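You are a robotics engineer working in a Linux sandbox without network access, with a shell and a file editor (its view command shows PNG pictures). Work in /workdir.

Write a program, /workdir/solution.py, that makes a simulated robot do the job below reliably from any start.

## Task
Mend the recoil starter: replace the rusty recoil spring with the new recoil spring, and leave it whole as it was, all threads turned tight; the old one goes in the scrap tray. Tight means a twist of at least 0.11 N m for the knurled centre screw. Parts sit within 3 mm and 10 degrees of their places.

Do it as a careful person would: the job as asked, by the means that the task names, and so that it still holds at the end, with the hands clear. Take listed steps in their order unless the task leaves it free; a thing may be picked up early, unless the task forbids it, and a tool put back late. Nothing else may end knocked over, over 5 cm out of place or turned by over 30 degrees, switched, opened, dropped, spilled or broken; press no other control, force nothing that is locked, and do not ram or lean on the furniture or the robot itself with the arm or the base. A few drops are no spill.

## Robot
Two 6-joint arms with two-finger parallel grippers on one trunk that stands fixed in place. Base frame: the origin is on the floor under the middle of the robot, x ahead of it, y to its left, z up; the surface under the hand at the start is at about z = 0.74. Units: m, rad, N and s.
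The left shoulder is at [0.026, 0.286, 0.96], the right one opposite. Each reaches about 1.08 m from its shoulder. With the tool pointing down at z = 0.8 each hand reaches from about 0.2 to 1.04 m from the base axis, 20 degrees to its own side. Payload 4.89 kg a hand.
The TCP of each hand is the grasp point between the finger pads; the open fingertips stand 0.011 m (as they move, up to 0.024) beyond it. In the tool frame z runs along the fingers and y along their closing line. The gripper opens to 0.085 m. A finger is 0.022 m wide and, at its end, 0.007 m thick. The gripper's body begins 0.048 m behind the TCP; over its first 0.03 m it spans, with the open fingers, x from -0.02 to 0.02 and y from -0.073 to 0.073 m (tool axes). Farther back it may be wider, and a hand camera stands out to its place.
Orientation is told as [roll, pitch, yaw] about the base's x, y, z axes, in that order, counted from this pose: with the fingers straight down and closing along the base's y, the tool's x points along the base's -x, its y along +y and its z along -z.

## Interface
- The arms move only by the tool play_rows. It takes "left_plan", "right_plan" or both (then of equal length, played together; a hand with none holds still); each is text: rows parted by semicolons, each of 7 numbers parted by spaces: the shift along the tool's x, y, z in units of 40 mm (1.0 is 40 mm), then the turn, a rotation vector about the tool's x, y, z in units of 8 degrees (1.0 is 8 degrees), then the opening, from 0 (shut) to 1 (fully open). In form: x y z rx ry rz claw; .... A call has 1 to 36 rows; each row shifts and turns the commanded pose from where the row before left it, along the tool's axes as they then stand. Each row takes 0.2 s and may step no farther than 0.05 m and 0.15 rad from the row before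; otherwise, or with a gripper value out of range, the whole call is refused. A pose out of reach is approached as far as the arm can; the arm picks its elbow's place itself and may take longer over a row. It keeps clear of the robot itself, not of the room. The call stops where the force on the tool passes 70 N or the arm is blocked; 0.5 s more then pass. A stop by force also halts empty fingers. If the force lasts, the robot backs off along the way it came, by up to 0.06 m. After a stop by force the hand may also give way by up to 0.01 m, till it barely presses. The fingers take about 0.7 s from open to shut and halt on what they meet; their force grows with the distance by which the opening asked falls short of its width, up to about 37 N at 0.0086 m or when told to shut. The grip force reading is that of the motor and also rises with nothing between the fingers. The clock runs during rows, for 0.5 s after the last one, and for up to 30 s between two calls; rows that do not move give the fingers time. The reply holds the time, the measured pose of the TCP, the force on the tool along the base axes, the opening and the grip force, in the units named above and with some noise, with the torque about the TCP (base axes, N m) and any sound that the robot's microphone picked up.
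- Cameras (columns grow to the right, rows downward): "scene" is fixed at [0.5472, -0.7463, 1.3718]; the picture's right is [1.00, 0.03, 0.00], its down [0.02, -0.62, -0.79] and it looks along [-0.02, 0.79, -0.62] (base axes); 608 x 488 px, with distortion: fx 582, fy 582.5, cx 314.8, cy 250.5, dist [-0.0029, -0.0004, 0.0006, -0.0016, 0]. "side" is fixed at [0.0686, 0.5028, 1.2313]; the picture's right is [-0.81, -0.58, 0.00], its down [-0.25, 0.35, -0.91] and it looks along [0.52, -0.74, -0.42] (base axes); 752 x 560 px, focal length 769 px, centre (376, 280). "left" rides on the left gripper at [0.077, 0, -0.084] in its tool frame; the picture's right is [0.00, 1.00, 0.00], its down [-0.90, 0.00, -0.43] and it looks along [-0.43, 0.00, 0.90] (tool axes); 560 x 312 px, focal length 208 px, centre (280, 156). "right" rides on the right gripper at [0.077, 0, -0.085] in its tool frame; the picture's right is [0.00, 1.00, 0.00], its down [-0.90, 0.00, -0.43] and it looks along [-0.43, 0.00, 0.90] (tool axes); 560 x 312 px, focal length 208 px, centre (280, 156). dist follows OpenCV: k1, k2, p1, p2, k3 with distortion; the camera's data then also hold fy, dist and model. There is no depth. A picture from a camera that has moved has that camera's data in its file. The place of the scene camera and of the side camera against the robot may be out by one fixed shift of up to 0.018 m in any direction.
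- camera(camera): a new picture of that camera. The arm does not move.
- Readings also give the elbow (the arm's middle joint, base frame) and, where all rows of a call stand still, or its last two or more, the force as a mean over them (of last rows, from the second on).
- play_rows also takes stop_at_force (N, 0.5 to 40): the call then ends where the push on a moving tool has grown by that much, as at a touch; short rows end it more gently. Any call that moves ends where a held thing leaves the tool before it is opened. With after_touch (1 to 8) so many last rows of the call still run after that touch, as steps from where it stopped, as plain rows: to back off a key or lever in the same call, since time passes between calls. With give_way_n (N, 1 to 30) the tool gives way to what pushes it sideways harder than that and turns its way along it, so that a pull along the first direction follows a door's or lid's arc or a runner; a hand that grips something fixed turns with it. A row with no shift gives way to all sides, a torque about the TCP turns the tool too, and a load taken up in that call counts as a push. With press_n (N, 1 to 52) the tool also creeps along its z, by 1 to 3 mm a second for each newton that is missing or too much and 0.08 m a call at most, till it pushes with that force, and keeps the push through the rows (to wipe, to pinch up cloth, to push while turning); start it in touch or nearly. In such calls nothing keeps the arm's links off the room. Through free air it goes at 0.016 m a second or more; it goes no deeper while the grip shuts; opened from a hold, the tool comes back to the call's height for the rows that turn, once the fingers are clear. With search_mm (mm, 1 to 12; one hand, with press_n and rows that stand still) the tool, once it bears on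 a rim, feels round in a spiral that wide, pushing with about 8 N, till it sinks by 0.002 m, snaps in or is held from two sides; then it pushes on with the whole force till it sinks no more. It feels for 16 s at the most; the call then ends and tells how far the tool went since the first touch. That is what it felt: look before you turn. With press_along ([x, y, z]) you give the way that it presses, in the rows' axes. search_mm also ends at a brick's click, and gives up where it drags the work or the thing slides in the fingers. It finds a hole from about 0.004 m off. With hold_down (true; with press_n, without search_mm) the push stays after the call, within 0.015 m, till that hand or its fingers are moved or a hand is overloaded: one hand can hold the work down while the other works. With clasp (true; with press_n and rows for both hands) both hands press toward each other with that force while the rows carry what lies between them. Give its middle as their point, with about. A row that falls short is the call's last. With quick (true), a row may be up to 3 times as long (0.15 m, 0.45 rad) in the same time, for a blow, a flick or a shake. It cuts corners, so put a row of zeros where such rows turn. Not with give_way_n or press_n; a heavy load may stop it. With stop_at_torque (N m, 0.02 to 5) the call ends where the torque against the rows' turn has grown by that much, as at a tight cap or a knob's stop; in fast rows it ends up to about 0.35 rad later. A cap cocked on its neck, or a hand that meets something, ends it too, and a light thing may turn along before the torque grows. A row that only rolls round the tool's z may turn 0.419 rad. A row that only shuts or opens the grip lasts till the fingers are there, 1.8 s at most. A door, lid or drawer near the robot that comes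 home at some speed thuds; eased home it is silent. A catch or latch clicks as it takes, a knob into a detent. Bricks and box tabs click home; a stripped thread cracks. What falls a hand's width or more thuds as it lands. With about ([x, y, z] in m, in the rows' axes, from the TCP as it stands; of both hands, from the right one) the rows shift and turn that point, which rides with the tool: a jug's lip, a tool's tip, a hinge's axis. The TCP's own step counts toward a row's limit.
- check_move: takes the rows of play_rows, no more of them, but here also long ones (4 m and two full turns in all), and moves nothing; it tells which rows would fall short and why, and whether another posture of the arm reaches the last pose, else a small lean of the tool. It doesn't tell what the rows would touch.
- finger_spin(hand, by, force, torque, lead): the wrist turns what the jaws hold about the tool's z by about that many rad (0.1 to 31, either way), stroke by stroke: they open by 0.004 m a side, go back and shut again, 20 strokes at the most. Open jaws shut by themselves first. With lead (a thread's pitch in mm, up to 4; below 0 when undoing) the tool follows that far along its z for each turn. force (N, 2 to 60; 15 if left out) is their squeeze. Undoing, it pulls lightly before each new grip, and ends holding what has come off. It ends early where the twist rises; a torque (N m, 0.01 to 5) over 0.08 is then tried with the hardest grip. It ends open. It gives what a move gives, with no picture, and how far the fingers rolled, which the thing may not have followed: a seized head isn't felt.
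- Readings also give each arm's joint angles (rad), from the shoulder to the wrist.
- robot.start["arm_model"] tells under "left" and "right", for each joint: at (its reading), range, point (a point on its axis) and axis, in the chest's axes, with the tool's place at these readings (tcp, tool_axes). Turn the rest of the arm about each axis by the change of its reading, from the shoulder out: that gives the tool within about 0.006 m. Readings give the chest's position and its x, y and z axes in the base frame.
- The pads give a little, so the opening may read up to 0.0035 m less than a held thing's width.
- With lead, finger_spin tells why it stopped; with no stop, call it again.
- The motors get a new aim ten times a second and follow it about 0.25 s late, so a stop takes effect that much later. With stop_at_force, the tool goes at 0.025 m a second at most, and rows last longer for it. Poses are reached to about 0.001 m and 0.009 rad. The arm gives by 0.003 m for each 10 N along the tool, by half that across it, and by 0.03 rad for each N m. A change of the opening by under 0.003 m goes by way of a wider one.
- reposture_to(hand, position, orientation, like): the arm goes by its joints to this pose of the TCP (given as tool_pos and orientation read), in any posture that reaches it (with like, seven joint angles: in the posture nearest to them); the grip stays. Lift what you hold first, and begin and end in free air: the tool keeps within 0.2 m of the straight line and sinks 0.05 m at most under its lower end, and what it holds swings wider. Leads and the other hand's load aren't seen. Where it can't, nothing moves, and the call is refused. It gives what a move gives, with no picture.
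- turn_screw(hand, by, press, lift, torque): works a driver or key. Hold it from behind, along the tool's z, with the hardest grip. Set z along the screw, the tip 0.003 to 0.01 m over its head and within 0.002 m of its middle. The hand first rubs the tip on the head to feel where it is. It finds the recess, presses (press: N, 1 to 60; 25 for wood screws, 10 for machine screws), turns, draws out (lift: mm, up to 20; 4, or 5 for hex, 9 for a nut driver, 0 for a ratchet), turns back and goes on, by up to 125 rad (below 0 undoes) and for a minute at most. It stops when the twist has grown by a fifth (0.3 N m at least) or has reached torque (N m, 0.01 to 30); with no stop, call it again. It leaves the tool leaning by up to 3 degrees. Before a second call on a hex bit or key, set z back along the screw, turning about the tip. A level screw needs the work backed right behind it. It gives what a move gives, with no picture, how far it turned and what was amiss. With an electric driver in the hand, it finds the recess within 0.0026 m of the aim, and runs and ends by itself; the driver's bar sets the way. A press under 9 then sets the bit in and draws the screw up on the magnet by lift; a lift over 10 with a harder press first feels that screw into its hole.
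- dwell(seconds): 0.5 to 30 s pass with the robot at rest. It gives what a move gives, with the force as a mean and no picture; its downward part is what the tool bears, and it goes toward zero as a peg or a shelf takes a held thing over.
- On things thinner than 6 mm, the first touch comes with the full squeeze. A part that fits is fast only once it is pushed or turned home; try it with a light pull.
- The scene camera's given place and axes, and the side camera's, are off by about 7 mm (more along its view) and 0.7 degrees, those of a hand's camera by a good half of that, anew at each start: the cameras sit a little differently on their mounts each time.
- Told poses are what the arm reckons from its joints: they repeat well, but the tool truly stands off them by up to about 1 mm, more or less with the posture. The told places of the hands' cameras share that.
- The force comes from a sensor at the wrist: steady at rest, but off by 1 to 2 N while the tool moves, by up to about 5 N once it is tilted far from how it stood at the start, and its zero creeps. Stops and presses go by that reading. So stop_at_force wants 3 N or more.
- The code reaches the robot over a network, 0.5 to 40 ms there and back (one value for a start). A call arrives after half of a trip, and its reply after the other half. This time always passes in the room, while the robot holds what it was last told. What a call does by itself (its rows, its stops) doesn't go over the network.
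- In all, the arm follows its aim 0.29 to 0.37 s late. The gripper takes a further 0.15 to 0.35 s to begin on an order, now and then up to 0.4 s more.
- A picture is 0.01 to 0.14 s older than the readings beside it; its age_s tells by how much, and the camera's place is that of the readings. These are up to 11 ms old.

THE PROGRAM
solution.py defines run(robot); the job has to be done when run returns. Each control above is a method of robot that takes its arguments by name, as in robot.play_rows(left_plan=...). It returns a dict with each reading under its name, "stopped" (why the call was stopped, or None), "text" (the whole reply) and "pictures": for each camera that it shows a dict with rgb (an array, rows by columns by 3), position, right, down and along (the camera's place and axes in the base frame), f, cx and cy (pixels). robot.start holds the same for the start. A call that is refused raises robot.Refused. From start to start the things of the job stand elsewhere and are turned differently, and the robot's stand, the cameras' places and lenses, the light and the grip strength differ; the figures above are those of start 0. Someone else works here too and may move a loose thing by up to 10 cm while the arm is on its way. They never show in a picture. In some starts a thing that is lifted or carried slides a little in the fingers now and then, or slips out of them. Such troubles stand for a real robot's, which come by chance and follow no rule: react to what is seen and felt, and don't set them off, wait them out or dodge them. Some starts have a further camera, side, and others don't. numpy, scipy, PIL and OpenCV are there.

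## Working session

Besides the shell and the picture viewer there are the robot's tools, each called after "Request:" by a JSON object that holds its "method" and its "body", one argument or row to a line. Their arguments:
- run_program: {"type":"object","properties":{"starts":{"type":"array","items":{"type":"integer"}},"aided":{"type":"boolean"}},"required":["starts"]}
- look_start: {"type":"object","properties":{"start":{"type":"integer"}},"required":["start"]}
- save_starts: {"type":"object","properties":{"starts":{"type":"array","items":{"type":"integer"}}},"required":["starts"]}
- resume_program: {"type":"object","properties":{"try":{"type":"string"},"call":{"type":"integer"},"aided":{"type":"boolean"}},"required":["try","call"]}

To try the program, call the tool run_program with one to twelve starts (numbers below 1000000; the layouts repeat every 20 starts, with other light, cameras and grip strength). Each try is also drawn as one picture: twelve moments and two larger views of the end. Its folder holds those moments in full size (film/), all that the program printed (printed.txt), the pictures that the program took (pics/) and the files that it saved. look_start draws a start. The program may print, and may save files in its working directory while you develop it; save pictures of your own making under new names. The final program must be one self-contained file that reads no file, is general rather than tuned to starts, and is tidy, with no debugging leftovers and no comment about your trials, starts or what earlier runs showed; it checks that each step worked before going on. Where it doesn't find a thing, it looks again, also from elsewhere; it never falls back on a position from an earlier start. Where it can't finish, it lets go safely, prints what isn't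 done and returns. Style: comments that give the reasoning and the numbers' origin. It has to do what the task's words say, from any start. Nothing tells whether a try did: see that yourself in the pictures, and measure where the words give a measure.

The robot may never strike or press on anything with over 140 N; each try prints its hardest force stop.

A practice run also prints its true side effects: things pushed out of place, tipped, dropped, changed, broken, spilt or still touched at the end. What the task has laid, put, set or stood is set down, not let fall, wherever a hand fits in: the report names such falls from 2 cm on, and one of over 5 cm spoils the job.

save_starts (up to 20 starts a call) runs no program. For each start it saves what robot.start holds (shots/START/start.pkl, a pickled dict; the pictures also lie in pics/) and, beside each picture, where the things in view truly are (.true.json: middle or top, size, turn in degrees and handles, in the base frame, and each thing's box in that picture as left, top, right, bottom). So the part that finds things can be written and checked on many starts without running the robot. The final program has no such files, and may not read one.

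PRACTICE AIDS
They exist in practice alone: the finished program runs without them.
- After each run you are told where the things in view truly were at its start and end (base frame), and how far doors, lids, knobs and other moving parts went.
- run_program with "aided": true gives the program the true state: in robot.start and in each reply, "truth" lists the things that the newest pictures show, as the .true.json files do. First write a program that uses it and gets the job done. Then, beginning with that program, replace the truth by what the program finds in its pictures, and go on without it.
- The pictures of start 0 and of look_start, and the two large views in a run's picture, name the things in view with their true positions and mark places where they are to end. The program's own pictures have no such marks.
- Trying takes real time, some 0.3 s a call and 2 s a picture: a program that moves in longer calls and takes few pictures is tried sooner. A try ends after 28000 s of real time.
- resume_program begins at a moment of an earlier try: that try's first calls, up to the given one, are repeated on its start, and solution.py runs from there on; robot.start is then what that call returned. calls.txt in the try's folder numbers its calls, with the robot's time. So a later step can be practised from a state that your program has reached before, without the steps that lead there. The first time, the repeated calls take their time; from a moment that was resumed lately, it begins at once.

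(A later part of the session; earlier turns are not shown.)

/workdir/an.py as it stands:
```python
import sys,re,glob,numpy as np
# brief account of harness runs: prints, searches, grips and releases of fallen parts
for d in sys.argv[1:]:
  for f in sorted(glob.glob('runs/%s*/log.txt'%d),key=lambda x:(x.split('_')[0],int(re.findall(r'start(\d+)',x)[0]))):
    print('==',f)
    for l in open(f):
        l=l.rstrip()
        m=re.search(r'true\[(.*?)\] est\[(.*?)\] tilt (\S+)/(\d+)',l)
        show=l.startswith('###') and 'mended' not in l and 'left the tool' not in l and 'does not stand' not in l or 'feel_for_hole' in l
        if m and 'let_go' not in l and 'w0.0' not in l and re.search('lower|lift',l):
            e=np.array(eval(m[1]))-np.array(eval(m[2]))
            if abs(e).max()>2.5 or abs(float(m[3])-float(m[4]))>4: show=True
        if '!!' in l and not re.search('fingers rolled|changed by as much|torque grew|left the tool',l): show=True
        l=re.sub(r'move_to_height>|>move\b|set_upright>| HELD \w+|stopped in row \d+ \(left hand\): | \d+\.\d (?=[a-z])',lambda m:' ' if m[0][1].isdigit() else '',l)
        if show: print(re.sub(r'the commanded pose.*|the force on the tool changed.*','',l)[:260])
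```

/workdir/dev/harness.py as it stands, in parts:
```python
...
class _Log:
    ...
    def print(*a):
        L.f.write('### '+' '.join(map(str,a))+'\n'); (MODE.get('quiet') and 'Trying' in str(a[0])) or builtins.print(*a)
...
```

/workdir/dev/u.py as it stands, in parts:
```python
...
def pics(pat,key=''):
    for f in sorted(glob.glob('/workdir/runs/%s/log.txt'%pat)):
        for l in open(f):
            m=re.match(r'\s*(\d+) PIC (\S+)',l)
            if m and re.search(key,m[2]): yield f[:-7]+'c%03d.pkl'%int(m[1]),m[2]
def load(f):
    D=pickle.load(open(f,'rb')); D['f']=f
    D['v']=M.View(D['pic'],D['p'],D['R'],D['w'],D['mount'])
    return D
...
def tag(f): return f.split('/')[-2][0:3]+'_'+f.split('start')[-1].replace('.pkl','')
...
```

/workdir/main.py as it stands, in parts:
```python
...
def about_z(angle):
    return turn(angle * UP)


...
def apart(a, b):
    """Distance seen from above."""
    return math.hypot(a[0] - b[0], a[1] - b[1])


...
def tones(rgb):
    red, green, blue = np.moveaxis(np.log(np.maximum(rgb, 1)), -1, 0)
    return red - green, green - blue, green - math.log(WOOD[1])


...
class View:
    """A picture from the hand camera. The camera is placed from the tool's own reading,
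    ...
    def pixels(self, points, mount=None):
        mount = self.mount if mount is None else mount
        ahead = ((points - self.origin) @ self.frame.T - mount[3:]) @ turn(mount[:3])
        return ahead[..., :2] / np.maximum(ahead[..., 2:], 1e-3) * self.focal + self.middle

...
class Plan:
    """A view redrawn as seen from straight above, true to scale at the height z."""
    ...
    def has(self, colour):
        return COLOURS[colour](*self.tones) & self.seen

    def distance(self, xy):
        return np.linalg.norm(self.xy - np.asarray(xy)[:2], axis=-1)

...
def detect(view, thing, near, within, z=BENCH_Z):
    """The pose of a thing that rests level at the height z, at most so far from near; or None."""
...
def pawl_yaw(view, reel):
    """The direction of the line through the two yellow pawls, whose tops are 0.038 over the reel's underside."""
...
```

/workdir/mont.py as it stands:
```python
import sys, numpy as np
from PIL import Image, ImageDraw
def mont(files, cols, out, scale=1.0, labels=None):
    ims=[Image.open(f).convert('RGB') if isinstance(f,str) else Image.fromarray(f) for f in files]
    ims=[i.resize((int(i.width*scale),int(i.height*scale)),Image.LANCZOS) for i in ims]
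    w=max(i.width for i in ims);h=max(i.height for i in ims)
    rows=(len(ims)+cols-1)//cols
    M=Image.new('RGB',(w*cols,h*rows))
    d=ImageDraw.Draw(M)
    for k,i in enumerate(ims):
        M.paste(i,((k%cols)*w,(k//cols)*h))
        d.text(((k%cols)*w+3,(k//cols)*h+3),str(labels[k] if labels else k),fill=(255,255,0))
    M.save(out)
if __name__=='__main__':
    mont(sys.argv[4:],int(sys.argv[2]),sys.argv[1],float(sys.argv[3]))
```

Request:
{"method": "run_program", "body": {
  "starts": [0,4,9],
  "aided": true
}}

```text
start 0: the program ran to its end; ended at 716 s after 267 calls; force stops 0; side effects: none; picture: runs/033_start0/film.png
truly, at the start (base frame, m): new recoil spring middle [0.454, 0.042, 0.747], turned -13.0 degrees; rope reel middle [0.61, 0.02, 0.785], turned -90.0 degrees; yellow starter pawl middle [0.61, 0.002, 0.8], turned -90.0 degrees; yellow starter pawl middle [0.61, 0.038, 0.8], turned 90.0 degrees; friction coil middle [0.61, 0.02, 0.801], turned -90.0 degrees; cam plate middle [0.61, 0.02, 0.815], turned -90.0 degrees; knurled centre screw middle [0.61, 0.02, 0.823], turned -90.0 degrees; scrap tray top [0.57, -0.285, 0.744], turned 90.0 degrees; scrap tray middle [0.57, -0.285, 0.754], turned -90.0 degrees; starter leaflet middle [0.849, -0.085, 0.873], turned -77.0 degrees
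truly, at the end (base frame, m): new recoil spring middle [0.454, 0.042, 0.747], turned -13.0 degrees; rope reel middle [0.61, 0.02, 0.785], turned 93.0 degrees; yellow starter pawl middle [0.609, 0.039, 0.8], turned 92.0 degrees; yellow starter pawl middle [0.611, 0.002, 0.8], turned -85.0 degrees; friction coil middle [0.398, -0.083, 0.748], turned -66.0 degrees; cam plate middle [0.57, 0.205, 0.746], turned -90.0 degrees; knurled centre screw middle [0.6, -0.145, 0.763], turned 69.0 degrees; scrap tray top [0.57, -0.285, 0.744], turned 90.0 degrees; bronze pivot bush middle [0.64, -0.62, 0.757], turned -90.0 degrees
Stopped: the friction coil is nowhere to be seen within reach. Not done: see that the pawls and the friction coil are in their places.

start 4: the program ran to its end; ended at 1167 s after 600 calls; force stops 0; side effects: none; picture: runs/033_start4/film.png
truly, at the start (base frame, m): new recoil spring middle [0.375, 0.118, 0.747], turned 137.0 degrees; rope reel middle [0.51, 0.12, 0.785], turned -90.0 degrees; yellow starter pawl middle [0.51, 0.102, 0.8], turned -90.0 degrees; yellow starter pawl middle [0.51, 0.139, 0.8], turned 90.0 degrees; friction coil middle [0.51, 0.12, 0.801], turned -90.0 degrees; cam plate middle [0.51, 0.12, 0.815], turned -90.0 degrees; knurled centre screw middle [0.51, 0.12, 0.823], turned -90.0 degrees; scrap tray top [0.47, -0.185, 0.744], turned 90.0 degrees; scrap tray middle [0.47, -0.185, 0.754], turned -90.0 degrees; starter leaflet middle [0.784, 0.072, 0.873], turned -99.0 degrees; starter grips carton middle [0.95, 0.45, 0.78], turned -83.0 degrees
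truly, at the end (base frame, m): 
Stopped: the friction coil cannot be set upright. Not done: see that the pawls and the friction coil are in their places.

start 9: the program ran to its end; ended at 405 s after 124 calls; force stops 0; side effects: none; picture: runs/033_start9/film.png
truly, at the start (base frame, m): new recoil spring middle [0.464, -0.01, 0.747], turned -30.0 degrees; rope reel middle [0.56, 0.17, 0.785], turned -90.0 degrees; yellow starter pawl middle [0.56, 0.152, 0.8], turned -90.0 degrees; yellow starter pawl middle [0.56, 0.188, 0.8], turned 90.0 degrees; cam plate middle [0.56, 0.17, 0.815], turned -90.0 degrees; knurled centre screw middle [0.56, 0.17, 0.823], turned -90.0 degrees; scrap tray top [0.52, -0.135, 0.744], turned 90.0 degrees; scrap tray middle [0.52, -0.135, 0.754], turned -90.0 degrees; starter leaflet middle [0.791, 0.112, 0.873], turned -104.0 degrees
truly, at the end (base frame, m): new recoil spring middle [0.464, -0.01, 0.747], turned -30.0 degrees; rope reel middle [0.531, 0.355, 0.762], turned 112.0 degrees; yellow starter pawl middle [0.657, 0.572, 0.747], turned 163.0 degrees; yellow starter pawl middle [0.558, 0.345, 0.746], turned -148.0 degrees; friction coil middle [0.502, 0.53, 0.75], turned 124.0 degrees; cam plate middle [0.386, 0.275, 0.746], turned -90.0 degrees; knurled centre screw middle [0.55, 0.005, 0.763], turned 79.0 degrees; rusty recoil spring middle [0.56, 0.17, 0.761], turned -90.0 degrees; scrap tray top [0.52, -0.135, 0.744], turned 90.0 degrees; bronze pivot bush middle [0.59, -0.52, 0.757], turned -90.0 degrees; bronze pivot bush middle [0.59, -0.47, 0.757], turned -90.0 degrees; rubber damper middle [0.648, -0.52, 0.756], turned -90.0 degrees; rubber damper middle [0.648, -0.47, 0.756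], turned -90.0 degrees
Stopped: the rope reel has fallen over and shed its pawls. Not done: take the reel off; put the reel back; see that the pawls and the friction coil are in their places.
```

```bash
cd /workdir; python3 an.py 033 | grep -v 'out of reach' | cut -c1-250 | head -70
```

```text
== runs/033_start0/log.txt
### DROP call 96 z871 rope reel onto_bench carry 2/11: [-99.0, -67.0] z766 tilt 10 yaw -99.0; [-105.0, -84.0] z782 tilt 10 yaw -99.0; [-100.0, -47.0] z781 tilt 10 yaw 82.0; [-210.0, -103.0] z748 tilt 0 yaw -66.0
### FALLEN 112 rope reel views 3 like 0.84 err [-1.2, 1.7, 1.5] slant [152.0, 11.0] true [-99.0, -67.0] z766 tilt 10
123  turn_over>carry>lift>move p[512.4, -46.8, 873.4] o[0.0, -0.0, 1.46] w27.5 F[-0.9, -1.2, -1.1]  true[-0.3, 12.3, 49.5] est[-0.9, 1.8, 46.3] tilt 7/0
### Trying again: the rope reel is not in the fingers.
### FALLEN 134 rope reel views 3 like 0.85 err [-0.4, 0.7, 1.5] slant [34.0, 2.0] true [-164.0, 274.0] z758 tilt 0
148  onto_bench>lower>move p[445.5, -114.5, 787.4] o[0.0, -0.01, -0.07] w55.9 F[-0.9, -0.7, 0.6]  true[1.7, -0.7, 38.4] est[0.9, 0.2, 38.8] tilt 10/0 !! 
### Trying again: something lies where the rope reel was to go.
149  onto_bench>carry>lift>move p[445.2, -114.1, 872.5] o[-0.0, -0.01, -0.07] w55.9 F[-0.7, -0.6, -1.4]  true[1.5, 0.0, 38.5] est[0.9, 0.2, 38.8] tilt 10/0
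### FALLEN 189 friction coil views 3 like 0.49 err [156.5, 297.3, 4.0] slant [-117.0, 148.0] true [-212.0, -103.0] z748 tilt 0
### FALLEN 193 friction coil views 1 like 0.00
### FALLEN 195 friction coil views 2 like 0.51 err [235.1, -159.2, 6.8] slant [-151.0, 143.0] true [-212.0, -103.0] z748 tilt 0
### FALLEN 202 friction coil views 3 like 0.45 err [388.6, -155.5, 4.7] slant [146.0, 122.0] true [-212.0, -103.0] z748 tilt 0
### FALLEN 208 friction coil views 3 like 0.60 err [360.8, -22.4, 4.1] slant [176.0, 110.0] true [-212.0, -103.0] z748 tilt 0
### FALLEN 214 friction coil views 3 like 0.63 err [380.6, 78.1, 61.9] slant [21.0, 41.0] true [-212.0, -103.0] z748 tilt 0
### FALLEN 217 friction coil views 3 like 0.51 err [156.3, 279.9, 3.9] slant [99.0, 149.0] true [-212.0, -103.0] z748 tilt 0
### FALLEN 224 friction coil views 3 like 0.48 err [185.1, 295.0, 4.2] slant [98.0, 146.0] true [-212.0, -103.0] z748 tilt 0
### FALLEN 230 friction coil views 3 like 0.48 err [186.5, 294.0, 4.7] slant [-67.0, 44.0] true [-212.0, -103.0] z748 tilt 0
### FALLEN 233 friction coil views 4 like 0.44 err [447.4, -31.2, 15.3] slant [-105.0, 60.0] true [-212.0, -103.0] z748 tilt 0
### FALLEN 235 friction coil views 5 like 0.51 err [323.7, 171.6, 3.3] slant [19.0, 80.0] true [-212.0, -103.0] z748 tilt 0
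### FALLEN 242 friction coil views 3 like 0.51 err [355.5, 2.8, 14.1] slant [-180.0, 137.0] true [-212.0, -103.0] z748 tilt 0
### FALLEN 248 friction coil views 3 like 0.45 err [418.1, 75.9, 4.7] slant [6.0, 57.0] true [-212.0, -103.0] z748 tilt 0
### FALLEN 254 friction coil views 3 like 0.59 err [343.4, 113.2, 20.9] slant [-51.0, 143.0] true [-212.0, -103.0] z748 tilt 0
### FALLEN 257 friction coil views 6 like 0.47 err [348.6, 113.2, 17.5] slant [125.0, 130.0] true [-212.0, -103.0] z748 tilt 0
### FALLEN 259 friction coil views 7 like 0.39 err [-4.8, 578.1, 3.3] slant [-162.0, 80.0] true [-212.0, -103.0] z748 tilt 0
### FALLEN 266 friction coil views 3 like 0.31 err [78.0, 601.9, 4.2] slant [-92.0, 112.0] true [-212.0, -103.0] z748 tilt 0
### Stopped: the friction coil is nowhere to be seen within reach. Not done: see that the pawls and the friction coil are in their places.
== runs/033_start4/log.txt
### DROP call 101 z871 rope reel onto_bench carry 1/11: [-92.0, -88.0] z766 tilt 10 yaw -105.0; [-99.0, -108.0] z779 tilt 10 yaw -106.0; [-90.0, -72.0] z784 tilt 10 yaw 76.0; [-236.0, -149.0] z748 tilt 180 yaw -112.0
### FALLEN 117 rope reel views 3 like 0.81 err [0.6, -0.6, 0.8] slant [-147.0, 10.0] true [-92.0, -88.0] z766 tilt 10
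129  turn_over>carry>lift>move p[419.9, 32.4, 868.6] o[-0.0, 0.0, 1.25] w55.9 F[-0.5, 0.0, -0.8]  true[1.2, -0.3, 37.6] est[-0.4, 0.4, 37.1] tilt 10/0
131  turn_over>lower_onto>lower>move p[314.5, -180.1, 779.4] o[-0.01, 0.01, -0.32] w55.9 F[-0.4, 0.4, -0.2]  true[2.2, -0.5, 37.4] est[-0.4, 0.4, 37.1] tilt 2/0 !! 
### FALLEN 188 friction coil views 3 like 0.50 err [-60.7, 19.2, 0.4] slant [43.0, 178.0] true [-236.0, -149.0] z748 tilt 180
### FALLEN 194 friction coil views 3 like 0.35 err [-98.5, 124.0, 6.7] slant [2.0, 110.0] true [-236.0, -149.0] z748 tilt 180
### FALLEN 200 friction coil views 3 like 0.29 err [-78.3, -125.1, 4.8] slant [121.0, 56.0] true [-236.0, -149.0] z748 tilt 180
### FALLEN 204 friction coil views 1 like 0.00
### FALLEN 206 friction coil views 2 like 0.79 err [-0.8, -2.7, 1.3] slant [-108.0, 172.0] true [-236.0, -149.0] z748 tilt 180
### FALLEN 213 friction coil views 3 like 0.52 err [141.9, -106.7, 4.7] slant [21.0, 128.0] true [-236.0, -149.0] z748 tilt 180
### FALLEN 219 friction coil views 3 like 0.50 err [-28.0, -50.7, 35.7] slant [-92.0, 87.0] true [-236.0, -149.0] z748 tilt 180
### FALLEN 225 friction coil views 3 like 0.39 err [-98.8, -8.1, 4.6] slant [76.0, 41.0] true [-236.0, -149.0] z748 tilt 180
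### FALLEN 228 friction coil views 3 like 0.64 err [100.1, 146.9, 3.3] slant [-89.0, 101.0] true [-236.0, -149.0] z748 tilt 180
### FALLEN 235 friction coil views 3 like 0.57 err [142.0, 296.5, 30.3] slant [-54.0, 33.0] true [-236.0, -149.0] z748 tilt 180
### FALLEN 241 friction coil views 3 like 0.46 err [145.4, 342.8, 4.8] slant [46.0, 126.0] true [-236.0, -149.0] z748 tilt 180
### FALLEN 247 friction coil views 3 like 0.45 err [152.9, 352.1, 3.4] slant [157.0, 79.0] true [-236.0, -149.0] z748 tilt 180
### FALLEN 250 friction coil views 4 like 0.63 err [450.7, 303.1, 8.2] slant [139.0, 50.0] true [-236.0, -149.0] z748 tilt 180
### FALLEN 252 friction coil views 5 like 0.51 err [143.2, 326.1, 4.4] slant [150.0, 64.0] true [-236.0, -149.0] z748 tilt 180
### FALLEN 259 friction coil views 3 like 0.46 err [174.4, 325.4, 4.6] slant [99.0, 119.0] true [-236.0, -149.0] z748 tilt 180
### FALLEN 262 friction coil views 6 like 0.66 err [-121.1, -394.6, 43.4] slant [3.0, 109.0] true [-236.0, -149.0] z748 tilt 180
### FALLEN 271 friction coil views 3 like 0.62 err [-158.0, -339.4, 4.7] slant [-58.0, 124.0] true [-236.0, -149.0] z748 tilt 180
### FALLEN 280 friction coil views 3 like 0.63 err [-160.8, -339.8, 3.9] slant [34.0, 150.0] true [-236.0, -149.0] z748 tilt 180
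### Trying again: the fingers met something on their way down to the friction coil.
### FALLEN 308 friction coil views 3 like 0.72 err [-36.1, -436.6, 4.5] slant [-139.0, 63.0] true [-236.0, -149.0] z748 tilt 180
### FALLEN 317 friction coil views 3 like 0.70 err [-37.9, -430.2, 8.5] slant [-135.0, 62.0] true [-236.0, -149.0] z748 tilt 180
### Trying again: the fingers met something on their way down to the friction coil.
### FALLEN 342 friction coil views 3 like 0.72 err [-39.8, -430.5, 4.6] slant [-135.0, 61.0] true [-236.0, -149.0] z748 tilt 180
### Trying again: the fingers met something on their way down to the friction coil.
### FALLEN 367 friction coil views 3 like 0.74 err [-40.1, -430.9, 4.4] slant [37.0, 115.0] true [-236.0, -149.0] z748 tilt 180
### Trying again: the fingers met something on their way down to the friction coil.
### FALLEN 390 friction coil views 3 like 0.59 err [-59.7, -437.3, 3.8] slant [180.0, 74.0] true [-236.0, -149.0] z748 tilt 180
### Trying again: the fingers met something on their way down to the friction coil.
### FALLEN 410 friction coil views 3 like 0.52 err [-158.2, -323.4, 14.7] slant [-55.0, 53.0] true [-236.0, -149.0] z748 tilt 180
### FALLEN 419 friction coil views 3 like 0.54 err [-142.8, -169.3, 30.7] slant [-3.0, 137.0] true [-236.0, -149.0] z748 tilt 180
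### FALLEN 428 friction coil views 3 like 0.67 err [-62.2, -219.5, 3.7] slant [68.0, 76.0] true [-236.0, -149.0] z748 tilt 180
### FALLEN 432 friction coil views 1 like 0.00
### FALLEN 435 friction coil views 2 like 0.65 err [-64.3, -110.6, 2.3] slant [-136.0, 165.0] true [-236.0, -149.0] z748 tilt 180
### FALLEN 444 friction coil views 3 like 0.81 err [-0.9, -2.1, 2.7] slant [19.0, 85.0] true [-236.0, -149.0] z748 tilt 180
### FALLEN 453 friction coil views 3 like 0.82 err [-0.9, -2.3, 2.6] slant [20.0, 85.0] true [-236.0, -149.0] z748 tilt 180
463  riders_home>turn_over>carry>lift>move p[273.4, -31.2, 862.8] o[-0.0, -0.0, -1.22] w19.6 F[-0.4, 0.2, 0.3] true[1.3, 8.1, 21.8] est[0.0, 7.9, 18.9] tilt 180/90
465  riders_home>turn_over>lower_onto>lower>move p[315.2, -187.8, 769.2] o[0.0, -0.0, 0.0] w19.1 F[0.1, 0.1, 1.8] true[2.2, 7.8, 21.2] est[0.0, 7.9, 18.9] tilt 180/90 !! 
### FALLEN 475 friction coil views 3 like 0.42 err [-100.4, 82.6, 4.0] slant [-150.0, 31.0] true [-197.0, -308.0] z748 tilt 180
```

View /workdir/runs/033_start9/film.png

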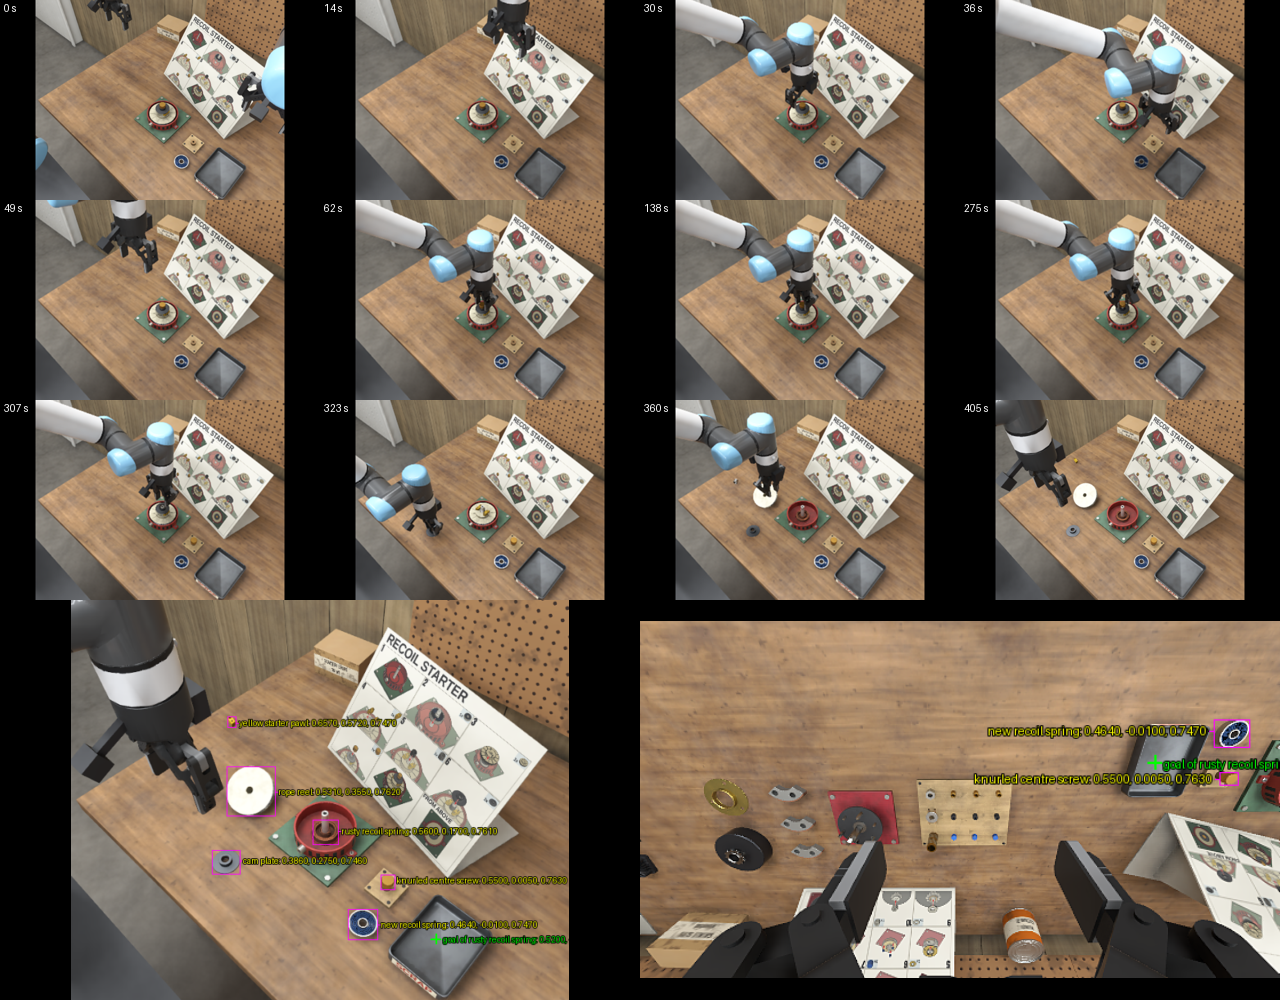

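```bash
cd /workdir/dev; cat > t8.py <<'E'
from u import *
ims=[];L=[]
for pat in sys.argv[1:]:
  for f,st in pics(pat):
    D=pickle.load(open(f,'rb'))
    t=[t for t in D['truth'] or [] if t['name']=='friction coil']
    if not t or D['p'][2]>0.95: continue
    t=t[0]
    if t['centre'][2]>0.76: continue
    v=M.View(D['pic'],D['p'],D['R'],D['w'],D['mount']); c=v.pixels(np.array(t['centre']))
    if M.apart(t['centre'],D['p'])>0.1 or not(20<c[0]<540 and 20<c[1]<290): continue
    k=4; A=np.array([[k,0,100-k*c[0]],[0,k,100-k*c[1]]]); ims.append(cv2.warpAffine(D['pic']['rgb'],A,(200,200),flags=cv2.INTER_CUBIC)); L.append(tag(f)+' t%s'%t['tilt'])
print(len(ims)); k=max(1,len(ims)//28)
mont(ims[::k][:28],7,'/workdir/m.png',1.0,L[::k][:28])
E
python3 t8.py '033*' '025*'
```

```text
44
```

View /workdir/m.png

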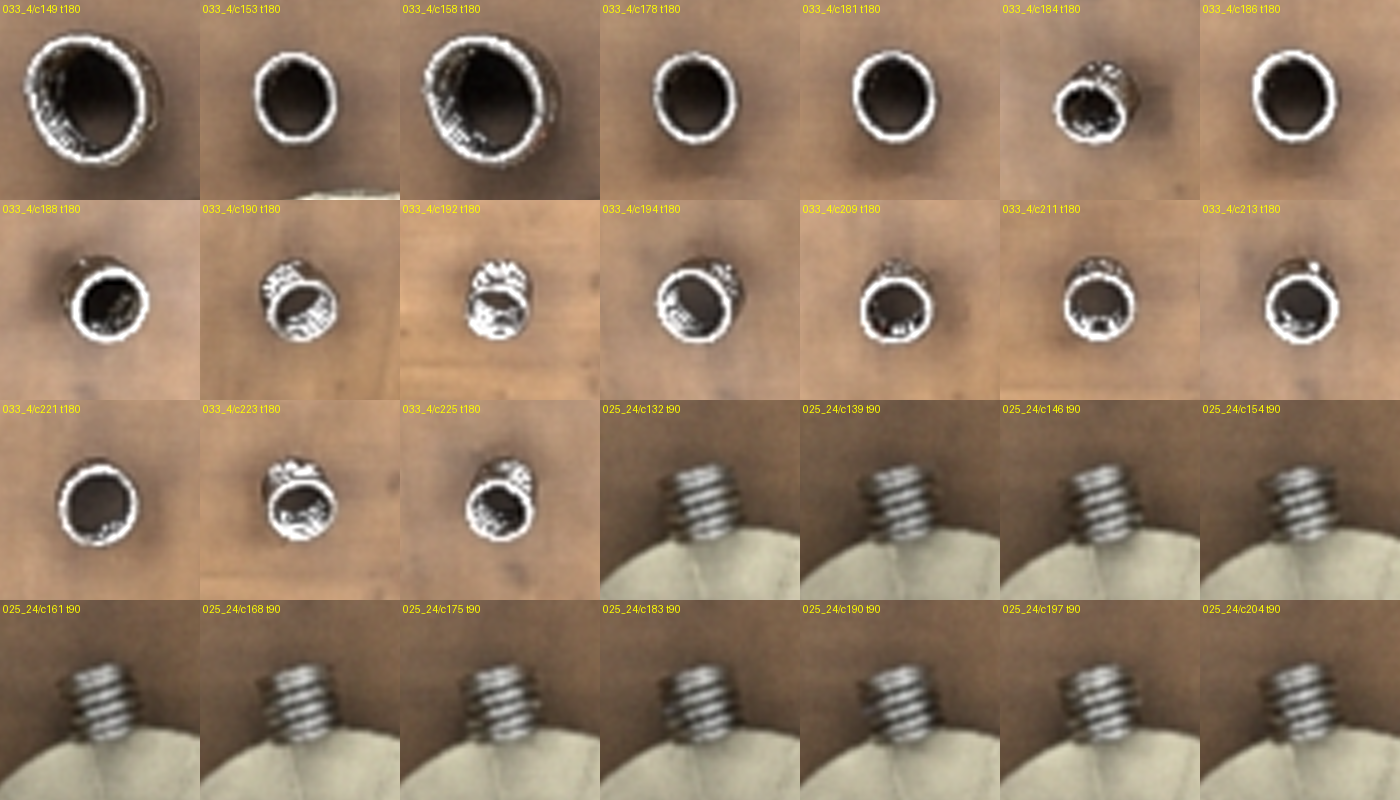

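```bash
cd /workdir/dev; cat > t9.py <<'E'
from u import *
ims=[];L=[]
def crop(D):
    v=D['v']; c=v.pixels(np.r_[D['post'],0.8]); k=3.2
    A=np.array([[k,0,120-k*c[0]],[0,k,110-k*c[1]]]); return cv2.warpAffine(D['pic']['rgb'],A,(240,220),flags=cv2.INTER_CUBIC)
FS=[f for f,st in pics('033*','look_along')]
for pat in ['024*','026*','03[23]*']:
  seen=set()
  for f,st in pics(pat,'locate'):
    D=pickle.load(open(f,'rb')); T={t['name']:t for t in D['truth'] or [] if 'centre' in t}
    d=f.split('/')[-2]
    if d in seen or 'friction coil' not in T or 'rope reel' not in T: continue
    if M.apart(D['p'],D['post'])<0.003 and T['rope reel']['centre'][2]>0.78 and ('cam plate' not in T or T['cam plate']['centre'][2]<0.8): FS.append(f); seen.add(d)
pickle.dump(FS,open('coilviews.pkl','wb'))
for f in FS: ims.append(crop(load(f))); L.append(tag(f))
mont(ims[:24],6,'/workdir/m.png',1.0,L[:24])
E
python3 t9.py
```

```text
(no output)
```

View /workdir/m.png

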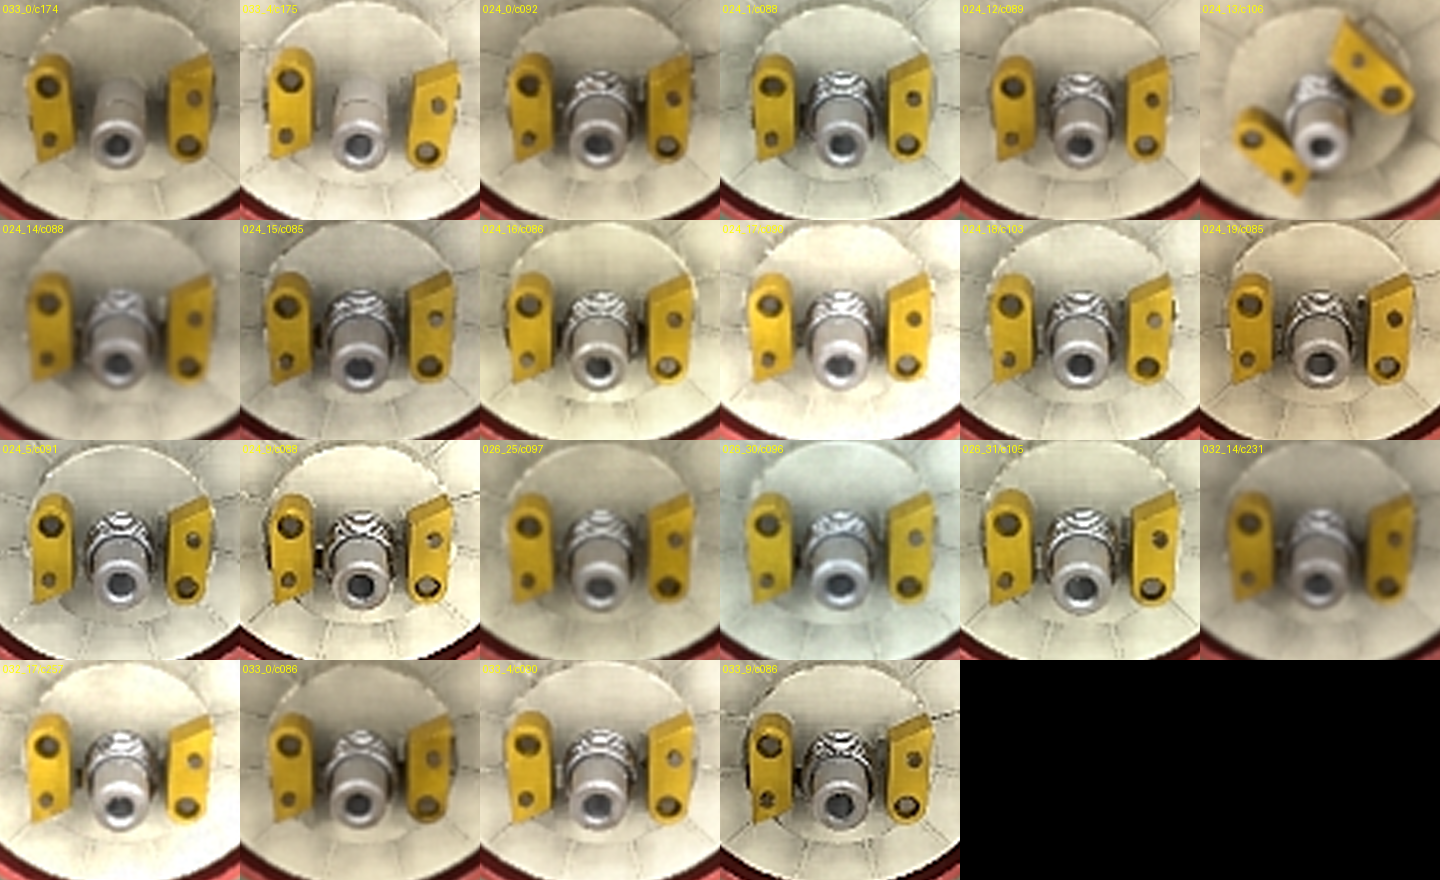

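```bash
cd /workdir/dev; cat > t9.py <<'E'
from u import *
ims=[];L=[];FS=[]
def crop(D,c):
    v=D['v']; c=v.pixels(np.array(c)+[0,0,0.015]); k=2.6
    A=np.array([[k,0,120-k*c[0]],[0,k,110-k*c[1]]]); return cv2.warpAffine(D['pic']['rgb'],A,(240,220),flags=cv2.INTER_CUBIC)
for pat in ['033*','026*','024*']:
  for f,st in pics(pat,'take>look$'):
    D=pickle.load(open(f,'rb')); T={t['name']:t for t in D['truth'] or [] if 'centre' in t}
    if 'rope reel' not in T: continue
    c=T['rope reel']['centre']
    if M.apart(D['p'],c)<0.005 and c[2]<0.76: FS.append(f); ims.append(crop(load(f),c)); L.append(tag(f))
pickle.dump(FS,open('coilviews.pkl','wb')); print(len(FS))
sel=[0,1,2,3,4]+list(range(8,len(FS)))
mont([ims[i] for i in sel][:24],6,'/workdir/m.png',1.0,[L[i] for i in sel][:24])
E
python3 t9.py
```

```text
58
```

View /workdir/m.png

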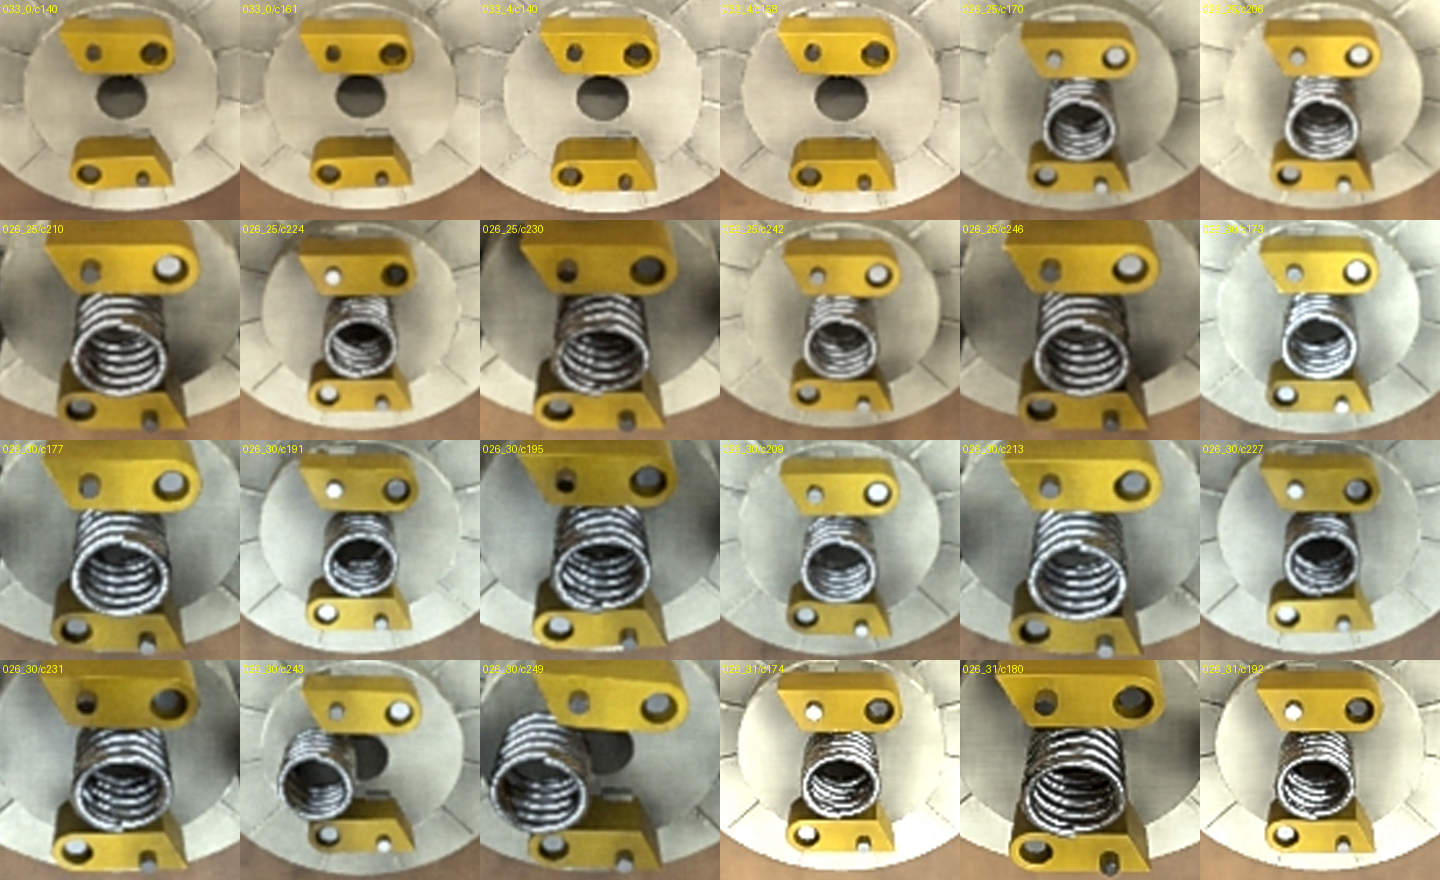

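```bash
cd /workdir; grep -E '^(11[3-9]|12[0-5]) ' runs/033_start0/log.txt | cut -c1-260; cd dev; cat > t10.py <<'E'
from u import *
for f in pickle.load(open('coilviews.pkl','rb')):
    D=load(f); v=D['v']
    if D['p'][2]<0.8: continue
    p=M.detect(v,M.REEL,D['p'],0.008)
    if p is None: print(tag(f),'none'); continue
    yaw=M.pawl_yaw(v,p)
    P=M.Plan(v,p,0.025,p[2]+0.04,0.001)
    across,along=np.moveaxis((P.xy-p[:2])@M.about_z(yaw)[:2,:2],-1,0)
    pw=[P.has('yellow')[(abs(across-s*0.018)<0.004)&(abs(along)<0.012)].mean() for s in(-1,1)]
    V=P.tones[2]; c=P.distance(p)<0.008; hub=(abs(along)>0.016)&(abs(along)<0.022)&(abs(across)<0.005)
    print(tag(f),np.round(pw,2),'v pct',np.percentile(V[c],[25,50,75]).round(2),'hub %.2f'%np.median(V[hub]),'cream|yellow %.2f'%(P.has('cream')|P.has('yellow'))[c].mean(),'dark %.2f'%((V<0)&~P.has('yellow'))[c].mean())
E
python3 t10.py
```

```text
113  373.2 set_upright>find_lane>map_bench>views_from_high>grip p[519.4, -53.6, 880.3] o[0.0, 0.0, 1.57] w84.8 F[-0.7, -0.5, 0.1]
114  375.9 set_upright>find_lane>map_bench>views_from_high>travel>move_to_height>move p[519.3, -53.5, 1119.8] o[0.0, 0.0, 1.57] w84.8 F[-0.7, -0.4, 0.2]
115  379.3 set_upright>find_lane>map_bench>views_from_high>travel>move p[359.1, 19.6, 1119.5] o[-0.0, 0.0, 0.0] w84.8 F[-0.8, -0.9, -0.3]
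116 PIC set_upright>find_lane>map_bench>views_from_high>look
117  380.6 set_upright>turn_over>take_fallen>grip p[359.1, 19.6, 1119.5] o[-0.0, 0.0, 0.0] w70.0 F[-0.8, -0.8, 0.1]
118  383.9 set_upright>turn_over>take_fallen>travel>move p[511.8, -46.3, 1119.5] o[0.0, -0.0, 1.46] w70.0 F[-0.3, -0.4, -0.5]
119  386.5 set_upright>turn_over>take_fallen>travel>move p[511.8, -46.2, 879.1] o[-0.0, 0.0, 1.46] w70.0 F[-0.6, -0.7, 0.2]
120  390.5 set_upright>turn_over>take_fallen>reach_for>settle>move p[512.0, -46.2, 806.0] o[-0.0, 0.0, 1.46] w70.0 F[-0.6, -0.8, 0.4]
121  392.4 set_upright>turn_over>take_fallen>reach_for>move p[511.9, -46.5, 786.5] o[0.0, -0.0, 1.46] w70.0 F[-0.8, -0.8, 0.6]
122  394.0 set_upright>turn_over>take_fallen>close_on>grip p[513.5, -47.5, 796.0] o[0.0, -0.0, 1.46] w28.4 F[1.5, 0.2, 13.0] !! stopped in row 1 (left hand): the held thing left the tool; the commanded pose is now the measured one
123  398.4 set_upright>turn_over>carry>lift>move_to_height>move p[512.4, -46.8, 873.4] o[0.0, -0.0, 1.46] w27.5 F[-0.9, -1.2, -1.1] HELD rope  true[-0.3, 12.3, 49.5] est[-0.9, 1.8, 46.3] tilt 7/0
124  403.1 set_upright>turn_over>carry>move p[443.0, 287.7, 873.6] o[0.01, -0.0, -0.11] w27.2 F[-0.3, -0.6, -0.7] HELD rope  true[-0.4, 13.0, 49.7] est[-0.9, 1.8, 46.3] tilt 6/0
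125  407.4 set_upright>turn_over>lower_onto>lower>move_to_height>move p[443.7, 288.9, 793.2] o[0.01, -0.0, -0.11] w0.0 F[-0.6, -0.7, -0.2] HELD rope  true[-1.6, 4.9, 53.2] est[-0.9, 1.8, 46.3] tilt 0/0 !! stopped in row 19 (left hand): the force on the tool ch
033_0/c140 [0.93 0.88] v pct [-0.21  0.1   0.27] hub 0.48 cream|yellow 0.57 dark 0.31
033_0/c161 [0.97 0.88] v pct [-0.24  0.21  0.36] hub 0.52 cream|yellow 0.64 dark 0.31
033_4/c140 [0.92 0.87] v pct [-0.16  0.09  0.3 ] hub 0.51 cream|yellow 0.58 dark 0.27
033_4/c158 [0.88 0.84] v pct [-0.19  0.09  0.27] hub 0.46 cream|yellow 0.63 dark 0.27
026_25/c170 [0.74 0.79] v pct [-0.83 -0.25  0.12] hub 0.40 cream|yellow 0.17 dark 0.65
026_25/c190 [0.73 0.79] v pct [-0.75 -0.2   0.1 ] hub 0.42 cream|yellow 0.14 dark 0.64
026_25/c206 [0.73 0.78] v pct [-0.84 -0.31  0.13] hub 0.43 cream|yellow 0.16 dark 0.64
026_25/c224 [0.77 0.78] v pct [-1.06 -0.31  0.1 ] hub 0.52 cream|yellow 0.17 dark 0.66
026_25/c242 [0.74 0.81] v pct [-0.69 -0.26  0.12] hub 0.41 cream|yellow 0.17 dark 0.63
026_30/c173 [0.75 0.75] v pct [-0.8  -0.18  0.19] hub 0.46 cream|yellow 0.25 dark 0.63
026_30/c191 [0.77 0.72] v pct [-1.06 -0.35  0.07] hub 0.58 cream|yellow 0.17 dark 0.70
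026_30/c209 [0.77 0.78] v pct [-0.78 -0.2   0.22] hub 0.48 cream|yellow 0.26 dark 0.58
026_30/c227 [0.74 0.72] v pct [-1.2  -0.37  0.13] hub 0.58 cream|yellow 0.20 dark 0.65
026_30/c243 [0.73 0.76] v pct [-0.67 -0.26  0.02] hub 0.45 cream|yellow 0.26 dark 0.61
026_31/c174 [0.79 0.76] v pct [-1.11 -0.31  0.07] hub 0.58 cream|yellow 0.16 dark 0.68
026_31/c192 [0.8  0.75] v pct [-1.29 -0.46  0.16] hub 0.58 cream|yellow 0.26 dark 0.58
026_31/c212 [0.78 0.79] v pct [-1.28 -0.24  0.19] hub 0.58 cream|yellow 0.25 dark 0.61
026_31/c228 [0.81 0.78] v pct [-1.22 -0.51  0.09] hub 0.58 cream|yellow 0.14 dark 0.70
026_31/c248 [0.8  0.77] v pct [-1.26 -0.29  0.15] hub 0.56 cream|yellow 0.19 dark 0.63
024_0/c159 [0.71 0.78] v pct [-1.05 -0.52  0.06] hub 0.54 cream|yellow 0.20 dark 0.73
024_1/c160 [0.78 0.7 ] v pct [-1.28 -0.59 -0.14] hub 0.58 cream|yellow 0.08 dark 0.85
024_12/c160 [0.77 0.73] v pct [-1.35 -0.66 -0.07] hub 0.59 cream|yellow 0.11 dark 0.77
024_13/c195 [0.74 0.71] v pct [-1.52 -0.79 -0.17] hub 0.41 cream|yellow 0.12 dark 0.79
024_14/c178 [0.75 0.83] v pct [-0.8  -0.09  0.23] hub 0.43 cream|yellow 0.31 dark 0.55
024_15/c168 [0.74 0.81] v pct [-0.76 -0.16  0.17] hub 0.42 cream|yellow 0.23 dark 0.59
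024_16/c166 [0.85 0.9 ] v pct [-1.09 -0.35  0.2 ] hub 0.51 cream|yellow 0.26 dark 0.62
024_17/c159 [0.78 0.84] v pct [-0.84 -0.2   0.13] hub 0.44 cream|yellow 0.20 dark 0.60
024_18/c182 [0.77 0.76] v pct [-1.15 -0.23  0.15] hub 0.64 cream|yellow 0.22 dark 0.64
024_19/c152 [0.78 0.78] v pct [-1.07 -0.68 -0.04] hub 0.41 cream|yellow 0.08 dark 0.77
024_5/c161 [0.8  0.83] v pct [-0.92 -0.45  0.11] hub 0.47 cream|yellow 0.18 dark 0.68
024_9/c156 [0.75 0.78] v pct [-1.22 -0.53 -0.04] hub 0.43 cream|yellow 0.05 dark 0.80
```

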